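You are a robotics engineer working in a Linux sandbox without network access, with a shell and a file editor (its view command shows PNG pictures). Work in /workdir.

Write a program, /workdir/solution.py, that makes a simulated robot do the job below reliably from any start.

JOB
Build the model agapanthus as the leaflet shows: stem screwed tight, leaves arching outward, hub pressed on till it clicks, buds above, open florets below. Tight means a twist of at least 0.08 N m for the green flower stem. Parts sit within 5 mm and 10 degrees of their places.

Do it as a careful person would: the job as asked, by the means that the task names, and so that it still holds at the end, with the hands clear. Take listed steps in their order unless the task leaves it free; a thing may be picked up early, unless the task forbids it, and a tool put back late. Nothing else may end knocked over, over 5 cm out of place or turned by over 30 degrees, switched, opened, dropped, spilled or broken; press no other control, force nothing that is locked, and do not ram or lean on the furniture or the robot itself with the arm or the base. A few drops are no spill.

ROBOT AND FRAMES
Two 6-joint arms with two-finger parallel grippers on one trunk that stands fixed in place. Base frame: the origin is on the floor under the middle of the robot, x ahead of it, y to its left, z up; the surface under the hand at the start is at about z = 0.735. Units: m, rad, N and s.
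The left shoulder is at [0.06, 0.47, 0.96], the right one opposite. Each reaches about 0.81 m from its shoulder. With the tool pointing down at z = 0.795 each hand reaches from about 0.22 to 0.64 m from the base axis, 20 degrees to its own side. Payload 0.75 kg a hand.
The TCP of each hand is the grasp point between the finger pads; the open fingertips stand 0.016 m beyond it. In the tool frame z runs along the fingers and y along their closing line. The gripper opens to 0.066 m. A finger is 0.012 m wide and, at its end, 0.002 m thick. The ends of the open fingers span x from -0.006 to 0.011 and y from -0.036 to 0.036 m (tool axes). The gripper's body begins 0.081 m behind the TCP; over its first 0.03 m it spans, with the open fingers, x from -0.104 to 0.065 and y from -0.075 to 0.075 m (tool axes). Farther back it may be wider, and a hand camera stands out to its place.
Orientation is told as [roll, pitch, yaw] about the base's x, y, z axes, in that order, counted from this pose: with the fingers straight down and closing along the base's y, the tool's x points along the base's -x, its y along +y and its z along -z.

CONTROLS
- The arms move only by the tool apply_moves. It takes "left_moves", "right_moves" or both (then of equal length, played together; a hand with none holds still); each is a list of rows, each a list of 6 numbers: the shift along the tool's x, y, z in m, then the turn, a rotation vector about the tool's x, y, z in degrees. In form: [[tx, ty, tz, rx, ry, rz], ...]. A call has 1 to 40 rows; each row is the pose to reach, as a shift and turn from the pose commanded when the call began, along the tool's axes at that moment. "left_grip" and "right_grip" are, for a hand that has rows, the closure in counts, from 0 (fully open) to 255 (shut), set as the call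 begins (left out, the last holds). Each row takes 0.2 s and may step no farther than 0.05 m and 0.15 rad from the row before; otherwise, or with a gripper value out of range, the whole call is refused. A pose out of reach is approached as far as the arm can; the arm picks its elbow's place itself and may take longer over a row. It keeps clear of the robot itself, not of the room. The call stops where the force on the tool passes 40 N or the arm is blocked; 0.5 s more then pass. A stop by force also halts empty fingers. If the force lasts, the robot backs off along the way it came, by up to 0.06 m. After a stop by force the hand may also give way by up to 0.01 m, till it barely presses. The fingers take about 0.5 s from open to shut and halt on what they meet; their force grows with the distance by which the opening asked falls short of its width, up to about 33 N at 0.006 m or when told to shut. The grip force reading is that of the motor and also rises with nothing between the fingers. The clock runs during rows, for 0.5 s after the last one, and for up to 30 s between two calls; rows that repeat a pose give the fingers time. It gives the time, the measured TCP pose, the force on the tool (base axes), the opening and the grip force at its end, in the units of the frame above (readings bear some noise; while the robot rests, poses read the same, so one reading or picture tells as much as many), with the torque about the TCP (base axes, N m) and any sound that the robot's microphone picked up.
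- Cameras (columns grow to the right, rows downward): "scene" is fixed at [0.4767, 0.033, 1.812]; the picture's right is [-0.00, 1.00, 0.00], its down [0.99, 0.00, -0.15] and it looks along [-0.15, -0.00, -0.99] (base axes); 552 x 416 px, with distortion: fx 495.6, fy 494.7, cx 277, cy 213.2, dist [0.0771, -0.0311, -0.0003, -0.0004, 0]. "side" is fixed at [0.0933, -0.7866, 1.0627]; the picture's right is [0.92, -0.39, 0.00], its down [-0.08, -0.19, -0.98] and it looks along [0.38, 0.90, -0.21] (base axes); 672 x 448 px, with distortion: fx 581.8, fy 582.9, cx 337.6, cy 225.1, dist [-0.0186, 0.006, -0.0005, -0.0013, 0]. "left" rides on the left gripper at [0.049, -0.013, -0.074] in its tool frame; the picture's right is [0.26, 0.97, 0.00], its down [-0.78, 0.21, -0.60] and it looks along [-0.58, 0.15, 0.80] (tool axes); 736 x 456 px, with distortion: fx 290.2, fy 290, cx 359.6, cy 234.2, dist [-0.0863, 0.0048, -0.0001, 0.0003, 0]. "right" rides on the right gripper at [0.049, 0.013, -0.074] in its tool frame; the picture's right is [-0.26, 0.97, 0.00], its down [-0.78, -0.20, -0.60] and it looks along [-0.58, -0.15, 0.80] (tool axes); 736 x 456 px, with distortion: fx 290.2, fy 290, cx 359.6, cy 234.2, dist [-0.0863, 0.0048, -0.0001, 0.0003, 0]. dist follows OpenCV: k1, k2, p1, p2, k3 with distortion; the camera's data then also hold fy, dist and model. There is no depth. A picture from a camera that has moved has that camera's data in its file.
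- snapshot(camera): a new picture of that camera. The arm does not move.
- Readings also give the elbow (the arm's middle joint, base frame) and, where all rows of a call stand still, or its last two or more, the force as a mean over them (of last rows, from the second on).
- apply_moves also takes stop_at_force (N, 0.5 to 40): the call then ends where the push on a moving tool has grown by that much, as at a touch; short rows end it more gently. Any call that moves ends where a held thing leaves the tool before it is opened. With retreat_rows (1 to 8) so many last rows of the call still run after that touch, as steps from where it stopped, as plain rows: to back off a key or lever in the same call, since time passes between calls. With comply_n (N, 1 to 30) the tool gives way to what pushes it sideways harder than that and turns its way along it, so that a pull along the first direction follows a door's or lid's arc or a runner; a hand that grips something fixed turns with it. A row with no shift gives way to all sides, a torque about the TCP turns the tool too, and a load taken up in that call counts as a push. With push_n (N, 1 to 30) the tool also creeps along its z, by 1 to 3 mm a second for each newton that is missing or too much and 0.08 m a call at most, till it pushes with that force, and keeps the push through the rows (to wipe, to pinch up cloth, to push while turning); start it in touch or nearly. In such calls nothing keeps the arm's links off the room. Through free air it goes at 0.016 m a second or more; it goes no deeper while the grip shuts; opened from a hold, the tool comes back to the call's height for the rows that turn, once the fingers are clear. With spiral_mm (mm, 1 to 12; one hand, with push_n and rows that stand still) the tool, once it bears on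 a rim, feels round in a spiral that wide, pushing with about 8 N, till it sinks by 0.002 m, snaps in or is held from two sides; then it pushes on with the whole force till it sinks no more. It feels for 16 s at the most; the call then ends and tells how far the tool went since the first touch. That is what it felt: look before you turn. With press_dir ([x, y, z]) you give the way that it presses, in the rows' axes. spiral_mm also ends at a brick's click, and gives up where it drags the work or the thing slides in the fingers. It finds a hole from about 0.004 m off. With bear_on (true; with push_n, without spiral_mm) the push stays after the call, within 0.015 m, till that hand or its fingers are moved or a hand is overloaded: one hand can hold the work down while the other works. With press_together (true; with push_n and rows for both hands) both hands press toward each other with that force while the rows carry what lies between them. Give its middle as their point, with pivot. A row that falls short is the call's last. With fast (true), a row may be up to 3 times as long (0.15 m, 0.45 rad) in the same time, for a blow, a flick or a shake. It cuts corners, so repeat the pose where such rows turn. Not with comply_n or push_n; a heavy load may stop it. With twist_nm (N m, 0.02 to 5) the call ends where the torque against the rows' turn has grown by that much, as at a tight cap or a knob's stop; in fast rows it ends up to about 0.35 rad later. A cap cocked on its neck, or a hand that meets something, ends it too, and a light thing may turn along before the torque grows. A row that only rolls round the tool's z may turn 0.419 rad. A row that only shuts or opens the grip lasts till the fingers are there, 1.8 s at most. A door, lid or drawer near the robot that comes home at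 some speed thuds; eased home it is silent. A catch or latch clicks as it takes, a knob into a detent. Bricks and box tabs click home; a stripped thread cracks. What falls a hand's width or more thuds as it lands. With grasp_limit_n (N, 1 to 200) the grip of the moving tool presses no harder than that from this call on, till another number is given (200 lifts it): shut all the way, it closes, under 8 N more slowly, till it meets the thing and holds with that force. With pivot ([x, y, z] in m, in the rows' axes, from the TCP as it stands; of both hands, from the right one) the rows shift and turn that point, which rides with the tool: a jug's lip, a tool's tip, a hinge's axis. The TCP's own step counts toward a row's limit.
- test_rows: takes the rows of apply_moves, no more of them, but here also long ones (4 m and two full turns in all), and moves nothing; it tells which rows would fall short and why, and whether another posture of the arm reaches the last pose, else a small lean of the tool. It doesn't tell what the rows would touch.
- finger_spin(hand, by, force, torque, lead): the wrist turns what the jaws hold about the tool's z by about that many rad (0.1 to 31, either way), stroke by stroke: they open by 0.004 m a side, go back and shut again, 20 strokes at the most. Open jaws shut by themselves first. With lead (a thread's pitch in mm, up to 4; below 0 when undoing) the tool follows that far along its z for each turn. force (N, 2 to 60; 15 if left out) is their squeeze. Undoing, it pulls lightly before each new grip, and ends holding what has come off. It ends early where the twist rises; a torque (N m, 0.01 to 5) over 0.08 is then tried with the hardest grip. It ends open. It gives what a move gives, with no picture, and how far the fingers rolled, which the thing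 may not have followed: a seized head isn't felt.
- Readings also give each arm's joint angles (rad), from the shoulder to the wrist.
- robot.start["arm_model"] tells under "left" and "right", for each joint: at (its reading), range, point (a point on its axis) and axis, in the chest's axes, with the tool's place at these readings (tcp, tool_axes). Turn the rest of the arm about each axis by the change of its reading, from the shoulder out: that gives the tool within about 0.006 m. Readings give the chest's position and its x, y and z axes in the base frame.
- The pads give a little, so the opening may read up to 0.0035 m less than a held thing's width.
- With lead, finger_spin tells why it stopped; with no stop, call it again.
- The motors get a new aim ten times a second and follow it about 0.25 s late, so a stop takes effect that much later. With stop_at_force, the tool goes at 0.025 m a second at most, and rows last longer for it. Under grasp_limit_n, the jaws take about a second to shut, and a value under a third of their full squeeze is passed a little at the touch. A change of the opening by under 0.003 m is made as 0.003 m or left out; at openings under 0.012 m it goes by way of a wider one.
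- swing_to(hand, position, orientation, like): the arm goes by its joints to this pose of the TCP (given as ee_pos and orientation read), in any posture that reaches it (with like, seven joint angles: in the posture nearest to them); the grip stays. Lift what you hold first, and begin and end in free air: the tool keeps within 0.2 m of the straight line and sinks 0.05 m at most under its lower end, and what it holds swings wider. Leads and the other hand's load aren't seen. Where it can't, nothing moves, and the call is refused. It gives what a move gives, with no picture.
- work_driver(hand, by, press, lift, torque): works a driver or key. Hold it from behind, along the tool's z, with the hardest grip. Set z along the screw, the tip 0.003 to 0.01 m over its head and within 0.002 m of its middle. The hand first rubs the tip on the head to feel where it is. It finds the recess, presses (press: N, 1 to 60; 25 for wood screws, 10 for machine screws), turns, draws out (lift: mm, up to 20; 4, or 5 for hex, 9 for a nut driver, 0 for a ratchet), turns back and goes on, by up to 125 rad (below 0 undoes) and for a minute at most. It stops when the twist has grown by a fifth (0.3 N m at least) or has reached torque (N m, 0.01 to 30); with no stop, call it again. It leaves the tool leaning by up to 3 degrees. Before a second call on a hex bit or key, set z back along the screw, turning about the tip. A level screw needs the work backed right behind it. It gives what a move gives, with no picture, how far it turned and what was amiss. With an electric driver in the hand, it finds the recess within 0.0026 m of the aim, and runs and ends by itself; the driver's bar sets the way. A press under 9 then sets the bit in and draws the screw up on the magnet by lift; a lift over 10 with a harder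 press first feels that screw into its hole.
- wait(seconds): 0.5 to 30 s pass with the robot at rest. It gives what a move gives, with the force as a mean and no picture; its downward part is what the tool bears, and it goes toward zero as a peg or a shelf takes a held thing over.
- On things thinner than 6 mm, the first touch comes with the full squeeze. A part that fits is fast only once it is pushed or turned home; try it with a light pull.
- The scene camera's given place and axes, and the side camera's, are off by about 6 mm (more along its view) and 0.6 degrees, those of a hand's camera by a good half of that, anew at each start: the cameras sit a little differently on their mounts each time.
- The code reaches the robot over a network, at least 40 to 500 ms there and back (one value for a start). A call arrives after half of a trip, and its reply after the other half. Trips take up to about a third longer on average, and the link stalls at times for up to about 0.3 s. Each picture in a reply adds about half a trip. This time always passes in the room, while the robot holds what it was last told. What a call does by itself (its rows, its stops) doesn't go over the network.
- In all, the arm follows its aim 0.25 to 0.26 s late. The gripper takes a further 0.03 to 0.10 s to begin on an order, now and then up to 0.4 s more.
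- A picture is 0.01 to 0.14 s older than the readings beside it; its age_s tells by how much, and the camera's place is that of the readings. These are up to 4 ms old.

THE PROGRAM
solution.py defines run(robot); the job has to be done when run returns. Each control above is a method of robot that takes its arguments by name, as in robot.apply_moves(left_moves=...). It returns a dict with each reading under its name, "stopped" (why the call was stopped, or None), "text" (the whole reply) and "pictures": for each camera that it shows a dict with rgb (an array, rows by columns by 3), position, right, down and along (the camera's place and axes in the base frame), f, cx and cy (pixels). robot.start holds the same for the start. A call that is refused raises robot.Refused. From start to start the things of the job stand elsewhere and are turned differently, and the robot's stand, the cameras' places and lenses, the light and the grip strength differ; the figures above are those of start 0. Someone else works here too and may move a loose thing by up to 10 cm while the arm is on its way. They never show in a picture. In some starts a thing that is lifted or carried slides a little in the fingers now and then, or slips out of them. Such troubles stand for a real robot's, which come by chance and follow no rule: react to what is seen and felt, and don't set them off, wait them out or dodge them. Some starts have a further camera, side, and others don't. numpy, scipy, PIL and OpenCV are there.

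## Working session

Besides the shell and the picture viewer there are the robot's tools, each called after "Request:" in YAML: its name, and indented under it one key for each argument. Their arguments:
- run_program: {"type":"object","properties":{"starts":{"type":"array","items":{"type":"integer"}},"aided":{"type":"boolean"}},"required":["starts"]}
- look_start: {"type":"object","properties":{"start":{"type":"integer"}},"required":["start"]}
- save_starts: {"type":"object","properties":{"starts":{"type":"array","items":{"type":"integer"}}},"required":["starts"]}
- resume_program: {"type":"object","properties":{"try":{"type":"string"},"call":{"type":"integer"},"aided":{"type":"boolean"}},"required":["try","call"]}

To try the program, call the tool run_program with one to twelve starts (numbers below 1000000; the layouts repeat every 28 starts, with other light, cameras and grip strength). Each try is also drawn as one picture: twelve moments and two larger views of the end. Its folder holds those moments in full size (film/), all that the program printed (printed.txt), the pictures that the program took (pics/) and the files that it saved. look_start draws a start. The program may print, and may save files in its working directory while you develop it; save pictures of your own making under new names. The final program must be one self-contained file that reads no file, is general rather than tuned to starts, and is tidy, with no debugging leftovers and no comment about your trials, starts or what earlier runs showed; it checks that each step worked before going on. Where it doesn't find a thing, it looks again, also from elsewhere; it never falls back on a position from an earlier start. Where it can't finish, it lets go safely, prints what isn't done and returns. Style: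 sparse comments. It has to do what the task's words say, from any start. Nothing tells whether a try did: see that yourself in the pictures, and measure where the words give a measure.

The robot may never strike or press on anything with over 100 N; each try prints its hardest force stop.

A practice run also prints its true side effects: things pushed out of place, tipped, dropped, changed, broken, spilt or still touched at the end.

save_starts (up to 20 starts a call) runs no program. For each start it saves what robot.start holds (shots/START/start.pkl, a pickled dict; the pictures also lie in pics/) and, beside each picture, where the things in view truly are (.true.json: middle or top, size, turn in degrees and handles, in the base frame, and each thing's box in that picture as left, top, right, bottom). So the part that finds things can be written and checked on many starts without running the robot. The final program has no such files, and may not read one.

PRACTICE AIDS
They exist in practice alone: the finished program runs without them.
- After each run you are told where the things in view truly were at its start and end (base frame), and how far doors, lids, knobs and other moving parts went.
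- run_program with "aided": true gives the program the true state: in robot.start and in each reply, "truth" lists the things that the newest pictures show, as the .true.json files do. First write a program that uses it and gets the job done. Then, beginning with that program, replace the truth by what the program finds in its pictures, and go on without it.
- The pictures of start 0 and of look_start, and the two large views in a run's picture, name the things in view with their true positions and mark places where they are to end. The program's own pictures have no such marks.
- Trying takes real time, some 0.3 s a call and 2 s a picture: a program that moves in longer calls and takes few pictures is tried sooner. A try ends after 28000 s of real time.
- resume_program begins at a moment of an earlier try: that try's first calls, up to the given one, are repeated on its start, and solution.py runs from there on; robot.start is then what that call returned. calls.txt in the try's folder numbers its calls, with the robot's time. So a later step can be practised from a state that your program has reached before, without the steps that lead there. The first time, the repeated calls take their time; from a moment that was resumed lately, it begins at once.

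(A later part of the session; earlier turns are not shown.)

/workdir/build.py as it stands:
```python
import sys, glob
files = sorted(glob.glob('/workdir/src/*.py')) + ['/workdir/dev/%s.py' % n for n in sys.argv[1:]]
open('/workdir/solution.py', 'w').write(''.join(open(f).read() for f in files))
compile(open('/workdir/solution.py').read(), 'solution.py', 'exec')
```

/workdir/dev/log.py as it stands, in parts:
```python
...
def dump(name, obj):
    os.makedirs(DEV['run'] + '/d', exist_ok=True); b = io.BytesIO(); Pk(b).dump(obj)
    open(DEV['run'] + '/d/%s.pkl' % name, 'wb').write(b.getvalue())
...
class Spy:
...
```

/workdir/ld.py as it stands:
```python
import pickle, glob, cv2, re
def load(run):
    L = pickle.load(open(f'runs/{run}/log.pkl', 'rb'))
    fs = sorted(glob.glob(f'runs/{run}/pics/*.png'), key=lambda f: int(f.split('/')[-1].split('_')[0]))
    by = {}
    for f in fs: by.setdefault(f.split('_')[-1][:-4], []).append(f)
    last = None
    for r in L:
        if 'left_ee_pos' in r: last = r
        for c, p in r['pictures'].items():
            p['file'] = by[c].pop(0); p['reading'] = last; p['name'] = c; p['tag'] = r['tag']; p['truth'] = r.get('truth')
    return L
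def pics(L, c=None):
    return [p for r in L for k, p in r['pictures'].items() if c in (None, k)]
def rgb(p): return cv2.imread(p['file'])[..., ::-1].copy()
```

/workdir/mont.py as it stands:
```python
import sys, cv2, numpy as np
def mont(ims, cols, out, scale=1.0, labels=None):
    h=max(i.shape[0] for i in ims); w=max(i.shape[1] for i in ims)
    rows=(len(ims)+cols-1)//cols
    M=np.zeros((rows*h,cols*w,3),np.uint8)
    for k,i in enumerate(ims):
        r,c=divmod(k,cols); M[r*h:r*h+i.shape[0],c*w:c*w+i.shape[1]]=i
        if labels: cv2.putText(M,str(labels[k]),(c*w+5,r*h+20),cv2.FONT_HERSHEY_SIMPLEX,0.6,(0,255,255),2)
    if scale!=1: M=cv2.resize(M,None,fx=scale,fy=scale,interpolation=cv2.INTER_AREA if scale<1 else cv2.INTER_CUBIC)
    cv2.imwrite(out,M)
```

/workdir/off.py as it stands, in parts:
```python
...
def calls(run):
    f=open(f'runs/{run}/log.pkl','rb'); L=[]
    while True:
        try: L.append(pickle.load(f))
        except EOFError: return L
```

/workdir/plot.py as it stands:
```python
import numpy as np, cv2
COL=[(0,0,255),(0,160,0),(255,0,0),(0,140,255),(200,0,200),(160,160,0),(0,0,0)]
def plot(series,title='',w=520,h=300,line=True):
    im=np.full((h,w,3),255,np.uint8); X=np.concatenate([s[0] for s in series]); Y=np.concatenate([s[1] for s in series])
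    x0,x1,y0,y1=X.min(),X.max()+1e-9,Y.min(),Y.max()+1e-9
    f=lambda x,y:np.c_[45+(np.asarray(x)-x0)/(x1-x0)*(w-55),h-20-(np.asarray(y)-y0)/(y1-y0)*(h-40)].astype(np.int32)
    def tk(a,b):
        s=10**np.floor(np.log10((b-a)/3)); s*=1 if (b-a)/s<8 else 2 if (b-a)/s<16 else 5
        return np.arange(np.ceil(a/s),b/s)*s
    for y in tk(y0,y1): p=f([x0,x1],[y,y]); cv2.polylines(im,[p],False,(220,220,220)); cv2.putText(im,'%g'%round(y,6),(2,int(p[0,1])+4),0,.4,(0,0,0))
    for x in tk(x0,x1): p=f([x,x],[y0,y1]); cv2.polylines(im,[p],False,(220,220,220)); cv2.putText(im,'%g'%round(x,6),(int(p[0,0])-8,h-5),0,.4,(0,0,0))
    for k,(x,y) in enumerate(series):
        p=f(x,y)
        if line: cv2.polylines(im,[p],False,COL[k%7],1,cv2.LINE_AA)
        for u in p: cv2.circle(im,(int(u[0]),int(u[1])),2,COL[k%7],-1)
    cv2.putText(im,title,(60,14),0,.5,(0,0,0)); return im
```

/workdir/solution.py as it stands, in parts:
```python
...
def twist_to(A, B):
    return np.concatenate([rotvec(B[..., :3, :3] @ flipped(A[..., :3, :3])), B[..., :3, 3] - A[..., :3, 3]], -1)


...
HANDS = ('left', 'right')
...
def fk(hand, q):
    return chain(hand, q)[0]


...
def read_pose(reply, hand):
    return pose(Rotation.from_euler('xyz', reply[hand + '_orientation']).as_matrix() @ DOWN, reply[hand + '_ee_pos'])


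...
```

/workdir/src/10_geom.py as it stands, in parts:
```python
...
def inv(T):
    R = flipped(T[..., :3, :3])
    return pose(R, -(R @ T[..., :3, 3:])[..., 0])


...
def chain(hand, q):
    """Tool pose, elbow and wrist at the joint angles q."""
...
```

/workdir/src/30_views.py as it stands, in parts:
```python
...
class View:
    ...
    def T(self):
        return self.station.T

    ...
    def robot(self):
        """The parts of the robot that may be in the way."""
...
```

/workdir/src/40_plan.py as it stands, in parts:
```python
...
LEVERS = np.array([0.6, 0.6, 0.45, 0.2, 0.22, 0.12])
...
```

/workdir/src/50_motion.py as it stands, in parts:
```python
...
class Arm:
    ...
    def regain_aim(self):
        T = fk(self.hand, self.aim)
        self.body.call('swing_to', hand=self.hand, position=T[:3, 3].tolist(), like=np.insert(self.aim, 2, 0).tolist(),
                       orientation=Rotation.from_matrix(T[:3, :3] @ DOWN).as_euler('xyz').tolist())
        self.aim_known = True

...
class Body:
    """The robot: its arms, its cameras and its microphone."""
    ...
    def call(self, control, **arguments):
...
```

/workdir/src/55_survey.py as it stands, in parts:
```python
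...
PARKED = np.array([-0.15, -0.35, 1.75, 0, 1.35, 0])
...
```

Request:
run_program:
  starts: [0]
  aided: true

```text
start 0: the program ran to its end; ended at 380 s after 239 calls; force stops 0; side effects: none; picture: runs/011_start0/film.png
truly, at the start (base frame, m): stone plinth middle [0.5, 0.041, 0.761], turned -113.0 degrees; strap leaf middle [0.375, -0.302, 0.786], turned -90.0 degrees; strap leaf middle [0.425, -0.302, 0.786], turned -90.0 degrees; strap leaf middle [0.475, -0.302, 0.786], turned -90.0 degrees; strap leaf middle [0.525, -0.302, 0.786], turned -90.0 degrees; purple bud middle [0.388, 0.398, 0.778], turned -88.0 degrees; purple bud middle [0.389, 0.333, 0.778], turned -88.0 degrees; purple bud middle [0.391, 0.268, 0.778], turned -88.0 degrees; purple bud middle [0.393, 0.203, 0.778], turned -88.0 degrees; purple bud middle [0.458, 0.4, 0.778], turned -88.0 degrees; purple bud middle [0.459, 0.335, 0.778], turned -88.0 degrees; open blue floret middle [0.321, 0.105, 0.745], turned 54.0 degrees; open blue floret middle [0.264, 0.162, 0.739], turned 114.0 degrees; open blue floret middle [0.414, 0.444, 0.745], turned 82.0 degrees; open blue floret middle [0.569, 0.178, 0.745], turned -66.0 degrees; open blue floret middle [0.573, 0.242, 0.745], turned 173.0 degrees
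truly, at the end (base frame, m): stone plinth middle [0.5, 0.041, 0.761], turned -113.0 degrees; strap leaf middle [0.375, -0.302, 0.786], turned -90.0 degrees; strap leaf middle [0.425, -0.302, 0.786], turned -90.0 degrees; strap leaf middle [0.475, -0.302, 0.786], turned -90.0 degrees; strap leaf middle [0.525, -0.302, 0.786], turned -90.0 degrees; purple bud middle [0.388, 0.398, 0.778], turned -88.0 degrees; purple bud middle [0.389, 0.333, 0.778], turned -88.0 degrees; purple bud middle [0.391, 0.268, 0.778], turned -88.0 degrees; purple bud middle [0.393, 0.203, 0.778], turned -88.0 degrees; purple bud middle [0.458, 0.4, 0.778], turned -88.0 degrees; purple bud middle [0.459, 0.335, 0.778], turned -88.0 degrees; open blue floret middle [0.321, 0.105, 0.745], turned 54.0 degrees; open blue floret middle [0.264, 0.162, 0.739], turned 114.0 degrees; open blue floret middle [0.414, 0.444, 0.745], turned 82.0 degrees; open blue floret middle [0.569, 0.178, 0.745], turned -66.0 degrees; open blue floret middle [0.573, 0.242, 0.745], turned 173.0 degrees
```

```bash
cd /workdir && cat > t16.py <<'E'
from off import *
from plot import plot
R=pickle.load(open('runs/011_start0/R.pkl','rb'))
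ims=[]
for h,f in (('left',lambda t:t=='s'),('left',lambda t:t!='s'),('right',lambda t:t!='s')):
    S=[r for r in R if f(r[0])]
    c=np.array([r[1] for r in S])*1e3; q=np.array([r[2][h] for r in S])*1e3; n=np.arange(len(S)); print(np.diff([r[3] for r in S]).mean())
    ims.append(plot([(n,q[:,1]),(n,q[:,2]),(n,q[:,4]),(n,c[:,1]),(n,c[:,2]),(n,c[:,4]),(n,q[:,3])],h+' q1 red q2 green q4 blue q3 black; cmds orange, magenta, cyan',1300,330))
mont(ims,1,'v/a.png')
E
python t16.py
```

```text
0.7907563025210085
2.4103448275862065
2.4103448275862065
```

View /workdir/v/a.png

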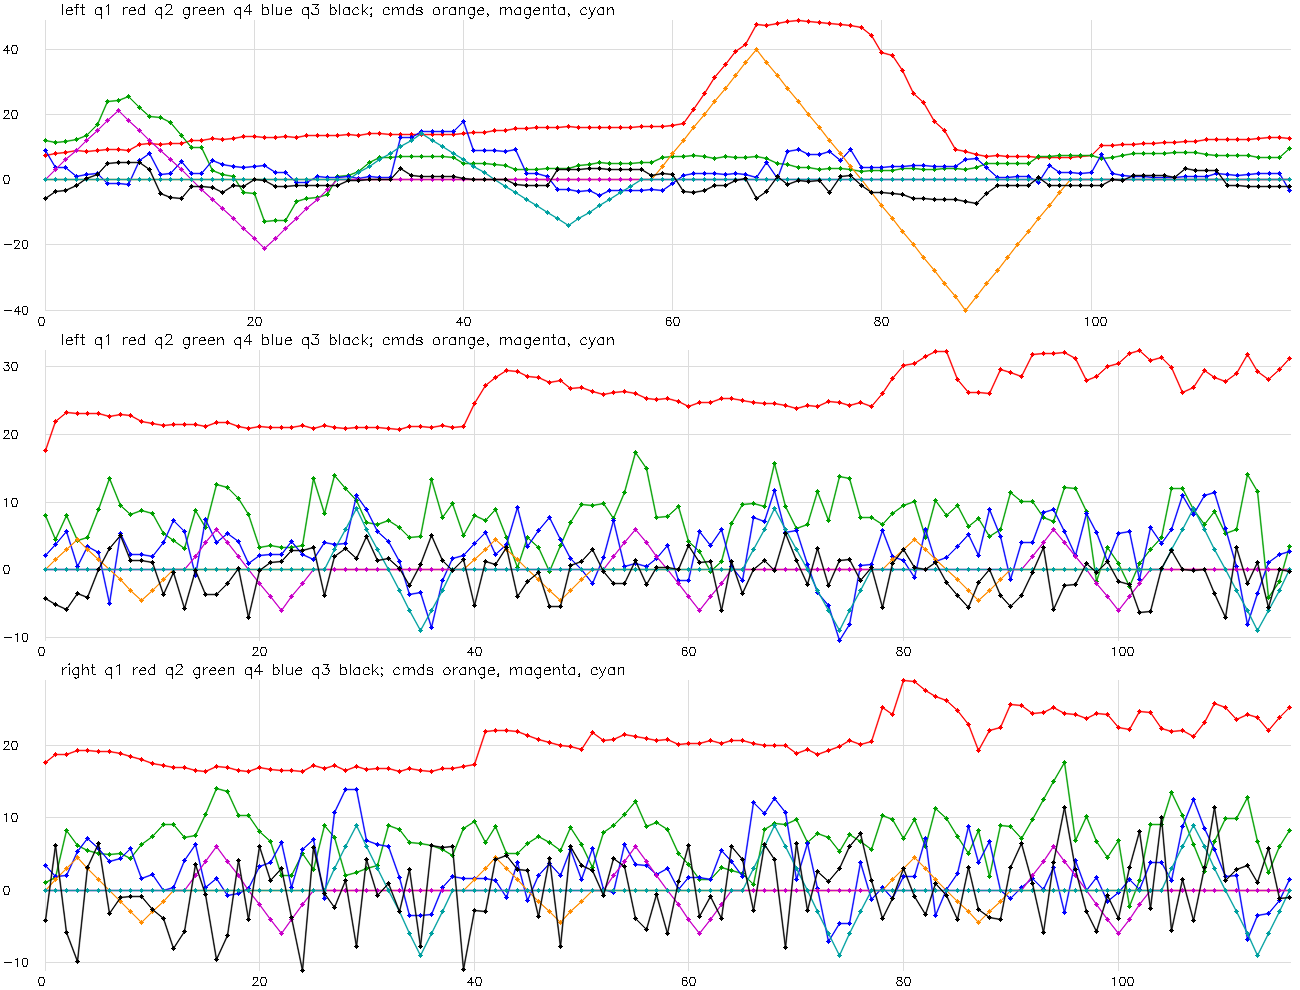

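```bash
cd /workdir && cat > t16.py <<'E'
from off import *
from plot import plot
R=pickle.load(open('runs/011_start0/R.pkl','rb'))
L=calls('011_start0')[2:]
base = {'left': np.array([0.45, 0.45, 1.1, 0.4, 0.9, 0.3]), 'right': np.array([0.2, 0.1, 1.7, -0.5, 0.6, 0.3])}
ims=[]
for h in HANDS:
    S=[(r,l) for r,l in zip(R,L) if r[0]==1.0]
    e=np.array([twist_to(fk(h,base[h]+r[1]),read_pose(l,h)) for r,l in S])*1e3; n=np.arange(len(S)); e-=e.mean(0)
    ims.append(plot([(n,e[:,k]) for k in range(3)],h+' rot err xyz',650,250)); ims.append(plot([(n,e[:,k]) for k in range(3,6)],h+' pos err xyz',650,250))
    for r,l in S[:8]: print(h,(r[1]*1e3).round(1),l[h+'_joint angles'],l[h+'_ee_pos'],l[h+'_orientation'],(twist_to(fk(h,np.delete(l[h+'_joint angles'],2)),read_pose(l,h))*1e3).round(1))
R=pickle.load(open('runs/009_start0/R.pkl','rb'))
for r in [r for r in R if r[0]=='rep'][::2]: print((r[2]['left'][0]*1e3).round(1),(r[2]['right'][0]*1e3).round(1))
mont(ims,2,'v/a.png')
E
python t16.py; grep -n "def run" -A25 runs/007_start0/solution.py | cut -c1-200
```

```text
left [0. 0. 0. 0. 0. 0.] [0.452, 0.468, 0.0, 1.108, 0.396, 0.902, 0.305] [0.584, 0.1491, 1.0543] [-0.637, -0.44, 0.143] [0.4 0.  2.8 0.2 0.6 0.3]
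left [0.  1.5 0.  0.  0.  0. ] [0.452, 0.473, 0.0, 1.105, 0.394, 0.904, 0.302] [0.584, 0.1478, 1.053] [-0.635, -0.44, 0.138] [-2.5 -0.7  1.6 -0.4 -0.6  1.1]
left [0. 3. 0. 0. 0. 0.] [0.45, 0.473, 0.0, 1.108, 0.394, 0.906, 0.302] [0.5842, 0.1494, 1.0503] [-0.63, -0.436, 0.136] [-0.7 -0.5  0.5 -0.1 -0.3 -0.1]
left [0.  4.5 0.  0.  0.  0. ] [0.45, 0.473, 0.0, 1.105, 0.396, 0.901, 0.302] [0.5854, 0.1484, 1.0527] [-0.637, -0.441, 0.14] [-1.2 -0.3 -0.4  0.  -0.7  0.3]
left [0. 3. 0. 0. 0. 0.] [0.452, 0.473, 0.0, 1.105, 0.396, 0.904, 0.302] [0.5845, 0.1483, 1.0521] [-0.635, -0.44, 0.138] [-0.7 -1.5  1.6  0.2  0.2  0.1]
left [0.  1.5 0.  0.  0.  0. ] [0.45, 0.473, 0.0, 1.108, 0.4, 0.902, 0.295] [0.5843, 0.1491, 1.0507] [-0.634, -0.438, 0.134] [ 0.1  1.6  0.3 -0.3  0.3 -0.5]
left [0. 0. 0. 0. 0. 0.] [0.449, 0.473, 0.0, 1.114, 0.403, 0.895, 0.295] [0.585, 0.1488, 1.0502] [-0.637, -0.438, 0.138] [ 0.2  0.3 -0.7 -0.1 -0.4  0.5]
left [-0.  -1.5 -0.  -0.  -0.  -0. ] [0.447, 0.473, 0.0, 1.11, 0.405, 0.906, 0.293] [0.5846, 0.15, 1.0506] [-0.636, -0.435, 0.136] [-0.9 -1.9  1.4  0.3  0.   0.4]
right [0. 0. 0. 0. 0. 0.] [0.199, 0.117, 0.0, 1.702, -0.504, 0.604, 0.304] [0.581, -0.4205, 1.0407] [-0.389, -0.74, 0.359] [-0.7 -1.2 -0.2  0.5  0.4  0.1]
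right [0.  1.5 0.  0.  0.  0. ] [0.199, 0.119, 0.0, 1.702, -0.494, 0.602, 0.295] [0.5807, -0.4199, 1.0395] [-0.381, -0.738, 0.358] [ 0.9 -0.7 -0.4  0.1 -0.2  0.3]
right [0. 3. 0. 0. 0. 0.] [0.201, 0.119, 0.0, 1.709, -0.506, 0.602, 0.304] [0.5797, -0.4204, 1.0374] [-0.388, -0.733, 0.359] [ 0.6 -1.2 -2.9  0.2 -0.3  0.5]
right [0.  4.5 0.  0.  0.  0. ] [0.201, 0.119, 0.0, 1.707, -0.51, 0.606, 0.309] [0.5799, -0.4206, 1.0377] [-0.389, -0.733, 0.358] [ 0.9 -1.4 -0.3  0.4  0.2  0.2]
right [0. 3. 0. 0. 0. 0.] [0.201, 0.119, 0.0, 1.705, -0.497, 0.607, 0.293] [0.5792, -0.4196, 1.0371] [-0.386, -0.728, 0.363] [ 0.2  0.5 -0.6 -0.2  0.  -0.5]
right [0.  1.5 0.  0.  0.  0. ] [0.201, 0.119, 0.0, 1.705, -0.494, 0.606, 0.298] [0.5794, -0.4192, 1.0373] [-0.377, -0.733, 0.353] [ 1.6 -0.9 -0.8  0.   0.  -0.2]
right [0. 0. 0. 0. 0. 0.] [0.202, 0.119, 0.0, 1.705, -0.503, 0.604, 0.304] [0.58, -0.4196, 1.0382] [-0.386, -0.734, 0.36] [-0.7  0.1  0.1  0.1 -0.2 -0. ]
right [-0.  -1.5 -0.  -0.  -0.  -0. ] [0.201, 0.119, 0.0, 1.705, -0.501, 0.604, 0.3] [0.5798, -0.42, 1.0381] [-0.386, -0.733, 0.359] [-0.1  0.1 -2.1 -0.1 -0.3 -0. ]
[ 8.3 54.3 19.  15.1 19.9 18.2] [ 8.2 50.7 19.3 17.  20.1 18.1]
[ 6.7 52.9 15.8 15.1 23.6 16.5] [ 4.6 47.7 26.  18.5 13.6 19.4]
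[ 7.1 52.5 23.1 14.3 21.  16.5] [ 5.5 46.7 25.8 20.  17.7 16.3]
[ 6.8 50.9 21.1 14.7 22.7 18.5] [ 5.4 54.2 17.1 20.2 17.8 16.1]
[ 6.3 50.9 24.  14.1 15.7 14.6] [ 5.9 47.6 23.4 18.  18.2 17.9]
[ 8.8 52.8 20.5 12.1 19.4 16.3] [ 8.1 46.8 24.2 15.3 17.9 23.6]
[ 7.6 47.5 31.1 12.3 12.6 18.3] [ 4.5 45.  26.7 24.  13.5 10.9]
[ 6.2 43.3 37.8 15.5  9.  12.5] [ 7.1 43.2 23.1 23.7 21.1 13.9]
[ 6.  48.5 26.  16.9 20.1 12.2] [11.1 49.7 21.  15.2 17.8 25.1]
[11.  47.4 29.4  8.7 11.2 21.6] [ 8.4 48.3 18.7 20.1 22.5 19.1]
131:def run(robot):
132-    b = Bot2(robot)
133-    def tag(t): b.log[-1]['tag'] = t; b.log[-1]['qcmd'] = {h: q.copy() for h, q in b.q.items()}
134-    try:
135-        q0 = np.array([0.45, 0.45, 1.1, 0.4, 0.9, 0.3])
136-        for h in ('left', 'right'):
137-            b.swing(h, fk(h, q0 * [1 if h == 'left' else 0.3, 1, 1, 1, 1, 1]))
138-        base = {h: q.copy() for h, q in b.q.items()}
139-        for k in range(8): b.note('', robot.wait(seconds=0.5)); tag('wait')
140-        for k in range(20): b.note('', robot.apply_moves(left_moves=[[0]*6], right_moves=[[0]*6])); tag('zero')
141-        for k in range(8): b.note('', robot.apply_moves(left_moves=[[0]*6])); tag('zeroleft')
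142-        step = np.array([1, 1, 1, 1, 1, 1]) * 1e-3
143-        for k in range(20): b.movej({h: q + k * step*0.02 for h, q in base.items()}); tag('tiny')
144-        for k in range(20): b.movej({h: q + k * step for h, q in base.items()}, hold=3); tag('hold')
145-        for k in range(20, 32):
146-            b.movej({h: q + k * step for h, q in base.items()}); tag('sw')
147-            b.note('', robot.wait(seconds=0.5)); tag('sw')
148-        amp = np.array([8, 22, 8, 8, 8, 12]) * 1e-3
149-        for k in range(12):
150-            args = {}
151-            for h in base:
152-                qs = base[h] + 0.032 + amp * (np.linspace(1, 0, 10) * (-1) ** np.arange(10))[:, None]
153-                D = [inv(b.cmd[h]) @ T for T in fk(h, qs)]
154-                args[h + '_moves'] = [list(d[:3, 3]) + list(np.degrees(rvec(d[:3, :3]))) for d in D]
155-                b.cmd[h] = fk(h, qs[-1]); b.q[h] = qs[-1]
156-            b.note('dither', robot.apply_moves(**args)); tag('dither')
```

View /workdir/v/a.png

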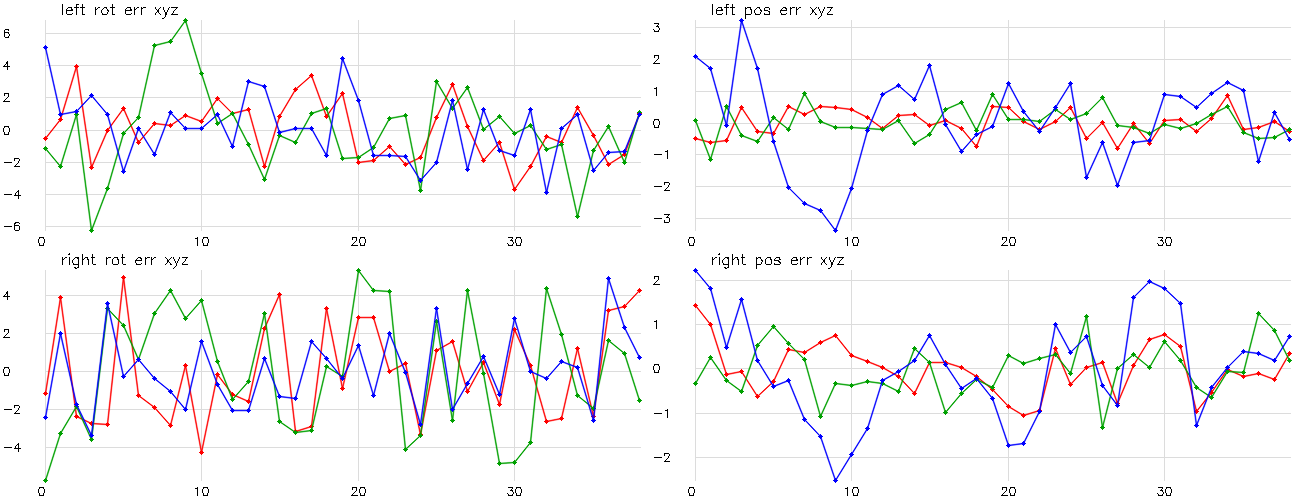

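```bash
cd /workdir && cat > dev/p3.py <<'E'
def run(robot):
    body = Body(Spy(robot)); R = []; rng = np.random.default_rng(int(robot.start['left_ee_pos'][0] * 1e4))
    for h, a in body.arms.items(): a.aim = PARKED.copy(); a.regain_aim()
    def go(goal, pace):
        a = body.arms['left']; n = 1 + int(np.abs((goal - a.aim) * LEVERS).sum() / pace); args = {}
        n = max(n, 1 + int(np.abs(goal - a.aim).sum() / 0.14))
        if n > 40: go((goal + a.aim) / 2, pace); return go(goal, pace)
        before = {h: a.q for h, a in body.arms.items()}
        for h, a in body.arms.items():
            rows = twist_to(np.eye(4), inv(fk(h, a.aim)) @ fk(h, np.linspace(a.aim, goal, n + 1)[1:])); a.aim = goal
            args[h + '_moves'] = np.c_[rows[:, 3:], np.degrees(rows[:, :3])].tolist()
        r = body.call('apply_moves', **args)
        assert not r['stopped'] and not [k for k in r if 'reach' in k]
        R.append((pace, goal, before, {h: a.q for h, a in body.arms.items()}))
    for k in range(12):
        while True:
            q = rng.uniform([-.1, -.4, .6, -1.5, .3, -1], [0.1, 1.0, 2.5, 1.5, 1.7, 1]); T = fk('left', q)
            if 0.98 < T[2, 3] < 1.12 and 0.25 < T[0, 3] < 0.62 and T[1, 3] > 0.3 and T[2, 2] < -0.2 and chain('left', q)[2][0] < 0.55: break
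        go(q, 0.04); d = rng.choice([-1, 1], 6) * [0.02, 0.04, 0.04, 0.03, 0.03, 0.03]; d[2] = -d[1]
        for s in (1, -1, 1, -1): go(q + s * d, 0.02)
    pickle.dump(R, open('R.pkl', 'wb'))
E
python build.py log p3
```

```text
(no output)
```

Request:
run_program:
  starts: [0,6,9]
  aided: true

```text
start 0: the program ran to its end; ended at 154 s after 62 calls; force stops 0; side effects: none; picture: runs/012_start0/film.png
truly, at the start (base frame, m): stone plinth middle [0.5, 0.041, 0.761], turned -113.0 degrees; strap leaf middle [0.375, -0.302, 0.786], turned -90.0 degrees; strap leaf middle [0.425, -0.302, 0.786], turned -90.0 degrees; strap leaf middle [0.475, -0.302, 0.786], turned -90.0 degrees; strap leaf middle [0.525, -0.302, 0.786], turned -90.0 degrees; purple bud middle [0.388, 0.398, 0.778], turned -88.0 degrees; purple bud middle [0.389, 0.333, 0.778], turned -88.0 degrees; purple bud middle [0.391, 0.268, 0.778], turned -88.0 degrees; purple bud middle [0.393, 0.203, 0.778], turned -88.0 degrees; purple bud middle [0.458, 0.4, 0.778], turned -88.0 degrees; purple bud middle [0.459, 0.335, 0.778], turned -88.0 degrees; open blue floret middle [0.321, 0.105, 0.745], turned 54.0 degrees; open blue floret middle [0.264, 0.162, 0.739], turned 114.0 degrees; open blue floret middle [0.414, 0.444, 0.745], turned 82.0 degrees; open blue floret middle [0.569, 0.178, 0.745], turned -66.0 degrees; open blue floret middle [0.573, 0.242, 0.745], turned 173.0 degrees
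truly, at the end (base frame, m): stone plinth middle [0.5, 0.041, 0.761], turned -113.0 degrees; strap leaf middle [0.375, -0.302, 0.786], turned -90.0 degrees; strap leaf middle [0.425, -0.302, 0.786], turned -90.0 degrees; strap leaf middle [0.475, -0.302, 0.786], turned -90.0 degrees; strap leaf middle [0.525, -0.302, 0.786], turned -90.0 degrees; purple bud middle [0.388, 0.398, 0.778], turned -88.0 degrees; purple bud middle [0.389, 0.333, 0.778], turned -88.0 degrees; purple bud middle [0.391, 0.268, 0.778], turned -88.0 degrees; purple bud middle [0.393, 0.203, 0.778], turned -88.0 degrees; purple bud middle [0.458, 0.4, 0.778], turned -88.0 degrees; purple bud middle [0.459, 0.335, 0.778], turned -88.0 degrees; open blue floret middle [0.321, 0.105, 0.745], turned 54.0 degrees; open blue floret middle [0.264, 0.162, 0.739], turned 114.0 degrees; open blue floret middle [0.414, 0.444, 0.745], turned 82.0 degrees; open blue floret middle [0.569, 0.178, 0.745], turned -66.0 degrees; open blue floret middle [0.573, 0.242, 0.745], turned 173.0 degrees

start 6: the program ran to its end; ended at 170 s after 62 calls; force stops 0; side effects: none; picture: runs/012_start6/film.png
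truly, at the start (base frame, m): stone plinth middle [0.546, 0.035, 0.761], turned -107.0 degrees; strap leaf middle [0.425, -0.252, 0.786], turned -90.0 degrees; strap leaf middle [0.475, -0.252, 0.786], turned -90.0 degrees; strap leaf middle [0.525, -0.252, 0.786], turned -90.0 degrees; strap leaf middle [0.575, -0.252, 0.786], turned -90.0 degrees; purple bud middle [0.43, 0.448, 0.778], turned -90.0 degrees; purple bud middle [0.43, 0.383, 0.778], turned -90.0 degrees; purple bud middle [0.43, 0.318, 0.778], turned -90.0 degrees; purple bud middle [0.43, 0.253, 0.778], turned -90.0 degrees; purple bud middle [0.5, 0.448, 0.778], turned -90.0 degrees; purple bud middle [0.5, 0.383, 0.778], turned -90.0 degrees; open blue floret middle [0.654, 0.306, 0.745], turned 153.0 degrees; open blue floret middle [0.47, 0.149, 0.745], turned 81.0 degrees; open blue floret middle [0.362, 0.358, 0.745], turned 170.0 degrees; open blue floret middle [0.631, 0.457, 0.745], turned 111.0 degrees; open blue floret middle [0.392, 0.069, 0.745], turned -153.0 degrees
truly, at the end (base frame, m): stone plinth middle [0.546, 0.035, 0.761], turned -107.0 degrees; strap leaf middle [0.425, -0.252, 0.786], turned -90.0 degrees; strap leaf middle [0.475, -0.252, 0.786], turned -90.0 degrees; strap leaf middle [0.525, -0.252, 0.786], turned -90.0 degrees; strap leaf middle [0.575, -0.252, 0.786], turned -90.0 degrees; purple bud middle [0.43, 0.448, 0.778], turned -90.0 degrees; purple bud middle [0.43, 0.383, 0.778], turned -90.0 degrees; purple bud middle [0.43, 0.318, 0.778], turned -90.0 degrees; purple bud middle [0.43, 0.253, 0.778], turned -90.0 degrees; purple bud middle [0.5, 0.448, 0.778], turned -90.0 degrees; purple bud middle [0.5, 0.383, 0.778], turned -90.0 degrees; open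 blue floret middle [0.654, 0.306, 0.745], turned 153.0 degrees; open blue floret middle [0.47, 0.149, 0.745], turned 81.0 degrees; open blue floret middle [0.362, 0.358, 0.745], turned 170.0 degrees; open blue floret middle [0.631, 0.457, 0.745], turned 111.0 degrees; open blue floret middle [0.392, 0.069, 0.745], turned -153.0 degrees

start 9: the program ran to its end; ended at 170 s after 62 calls; force stops 0; side effects: none; picture: runs/012_start9/film.png
truly, at the start (base frame, m): stone plinth middle [0.48, -0.003, 0.761], turned -77.0 degrees; strap leaf middle [0.375, -0.302, 0.786], turned -90.0 degrees; strap leaf middle [0.425, -0.302, 0.786], turned -90.0 degrees; strap leaf middle [0.475, -0.302, 0.786], turned -90.0 degrees; strap leaf middle [0.525, -0.302, 0.786], turned -90.0 degrees; purple bud middle [0.38, 0.398, 0.778], turned -90.0 degrees; purple bud middle [0.38, 0.333, 0.778], turned -90.0 degrees; purple bud middle [0.38, 0.268, 0.778], turned -90.0 degrees; purple bud middle [0.38, 0.203, 0.778], turned -90.0 degrees; purple bud middle [0.45, 0.398, 0.778], turned -90.0 degrees; purple bud middle [0.45, 0.333, 0.778], turned -90.0 degrees; open blue floret middle [0.58, 0.434, 0.745], turned 111.0 degrees; open blue floret middle [0.369, 0.073, 0.745], turned -62.0 degrees; open blue floret middle [0.273, 0.455, 0.741], turned 93.0 degrees; open blue floret middle [0.698, 0.33, 0.745], turned -36.0 degrees; open blue floret middle [0.326, 0.334, 0.745], turned -26.0 degrees
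truly, at the end (base frame, m): stone plinth middle [0.48, -0.003, 0.761], turned -77.0 degrees; strap leaf middle [0.375, -0.302, 0.786], turned -90.0 degrees; strap leaf middle [0.425, -0.302, 0.786], turned -90.0 degrees; strap leaf middle [0.475, -0.302, 0.786], turned -90.0 degrees; strap leaf middle [0.525, -0.302, 0.786], turned -90.0 degrees; purple bud middle [0.38, 0.398, 0.778], turned -90.0 degrees; purple bud middle [0.38, 0.333, 0.778], turned -90.0 degrees; purple bud middle [0.38, 0.268, 0.778], turned -90.0 degrees; purple bud middle [0.38, 0.203, 0.778], turned -90.0 degrees; purple bud middle [0.45, 0.398, 0.778], turned -90.0 degrees; purple bud middle [0.45, 0.333, 0.778], turned -90.0 degrees; open blue floret middle [0.58, 0.434, 0.745], turned 111.0 degrees; open blue floret middle [0.369, 0.073, 0.745], turned -62.0 degrees; open blue floret middle [0.273, 0.455, 0.741], turned 93.0 degrees; open blue floret middle [0.698, 0.33, 0.745], turned -36.0 degrees; open blue floret middle [0.326, 0.334, 0.745], turned -26.0 degrees
```

```bash
cd /workdir && cat > t16.py <<'E'
from off import *
from plot import plot
def grav(h,q):
    tool, elbow, wrist = chain(h, q[..., None, :] + 1e-5 * np.eye(7, 6))
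    height = 0.35 * elbow[..., 2] + 0.55 * wrist[..., 2] + 0.45 * tool[..., 2, 3]
    return (height[..., 6:] - height[..., :6]) / 1e-5
S={j:[] for j in range(6)}
for f in sorted(glob.glob('runs/012_*/R.pkl')):
    R=[r for r in pickle.load(open(f,'rb')) if r[0]==0.02]
    for h in HANDS:
        q=np.array([r[3][h] for r in R]); e=(q-[r[1] for r in R])*1e3; d=(q-[r[2][h] for r in R])*1e3; g=grav(h,q); out=[]
        for j in range(6):
            k=np.abs(d[:,j])>12; w=np.sign(d[k,j]); S[j].append((g[k,j]+(w*.01 if j in(0,5) else 0),e[k,j]))
            A=np.c_[g[k,j],-w,-w*np.abs(g[k,j])][:,:3 if j in(1,2) else 2]; c=np.linalg.lstsq(A,e[k,j],rcond=1e-4)[0]; out.append('%s %.1f'%(c.round(0),np.std(A@c-e[k,j])))
        print(f[5:15],h[0],' | '.join(out))
mont([plot(S[j],'q%d'%j,520,300,False) for j in (1,2,3,4)],2,'v/a.png')
E
python t16.py
```

```text
012_start0 l [0. 2.] 2.0 | [43.  6. 21.] 1.9 | [19.  8. -3.] 2.1 | [82.  3.] 4.5 | [40.  6.] 2.3 | [0. 5.] 4.9
012_start0 r [0. 3.] 2.3 | [44. 10. 19.] 1.8 | [20.  7. -0.] 2.5 | [71.  2.] 3.4 | [32.  4.] 3.0 | [0. 5.] 3.5
012_start6 l [0. 3.] 1.9 | [45.  5. 25.] 2.0 | [20.  5. 12.] 3.1 | [72.  3.] 3.1 | [39.  5.] 3.0 | [0. 5.] 3.9
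012_start6 r [0. 3.] 1.7 | [47.  9. 19.] 2.0 | [17.  6.  4.] 2.8 | [71.  4.] 3.1 | [73.  5.] 2.8 | [0. 4.] 3.4
012_start9 l [0. 3.] 2.2 | [46. 10. 17.] 2.3 | [16. -3. 42.] 3.0 | [85.  3.] 2.1 | [-0.  5.] 2.9 | [0. 3.] 4.1
012_start9 r [0. 2.] 2.3 | [46. 12. 14.] 2.8 | [ 15.  11. -10.] 3.4 | [92.  4.] 2.4 | [6. 5.] 2.9 | [0. 4.] 3.7
```

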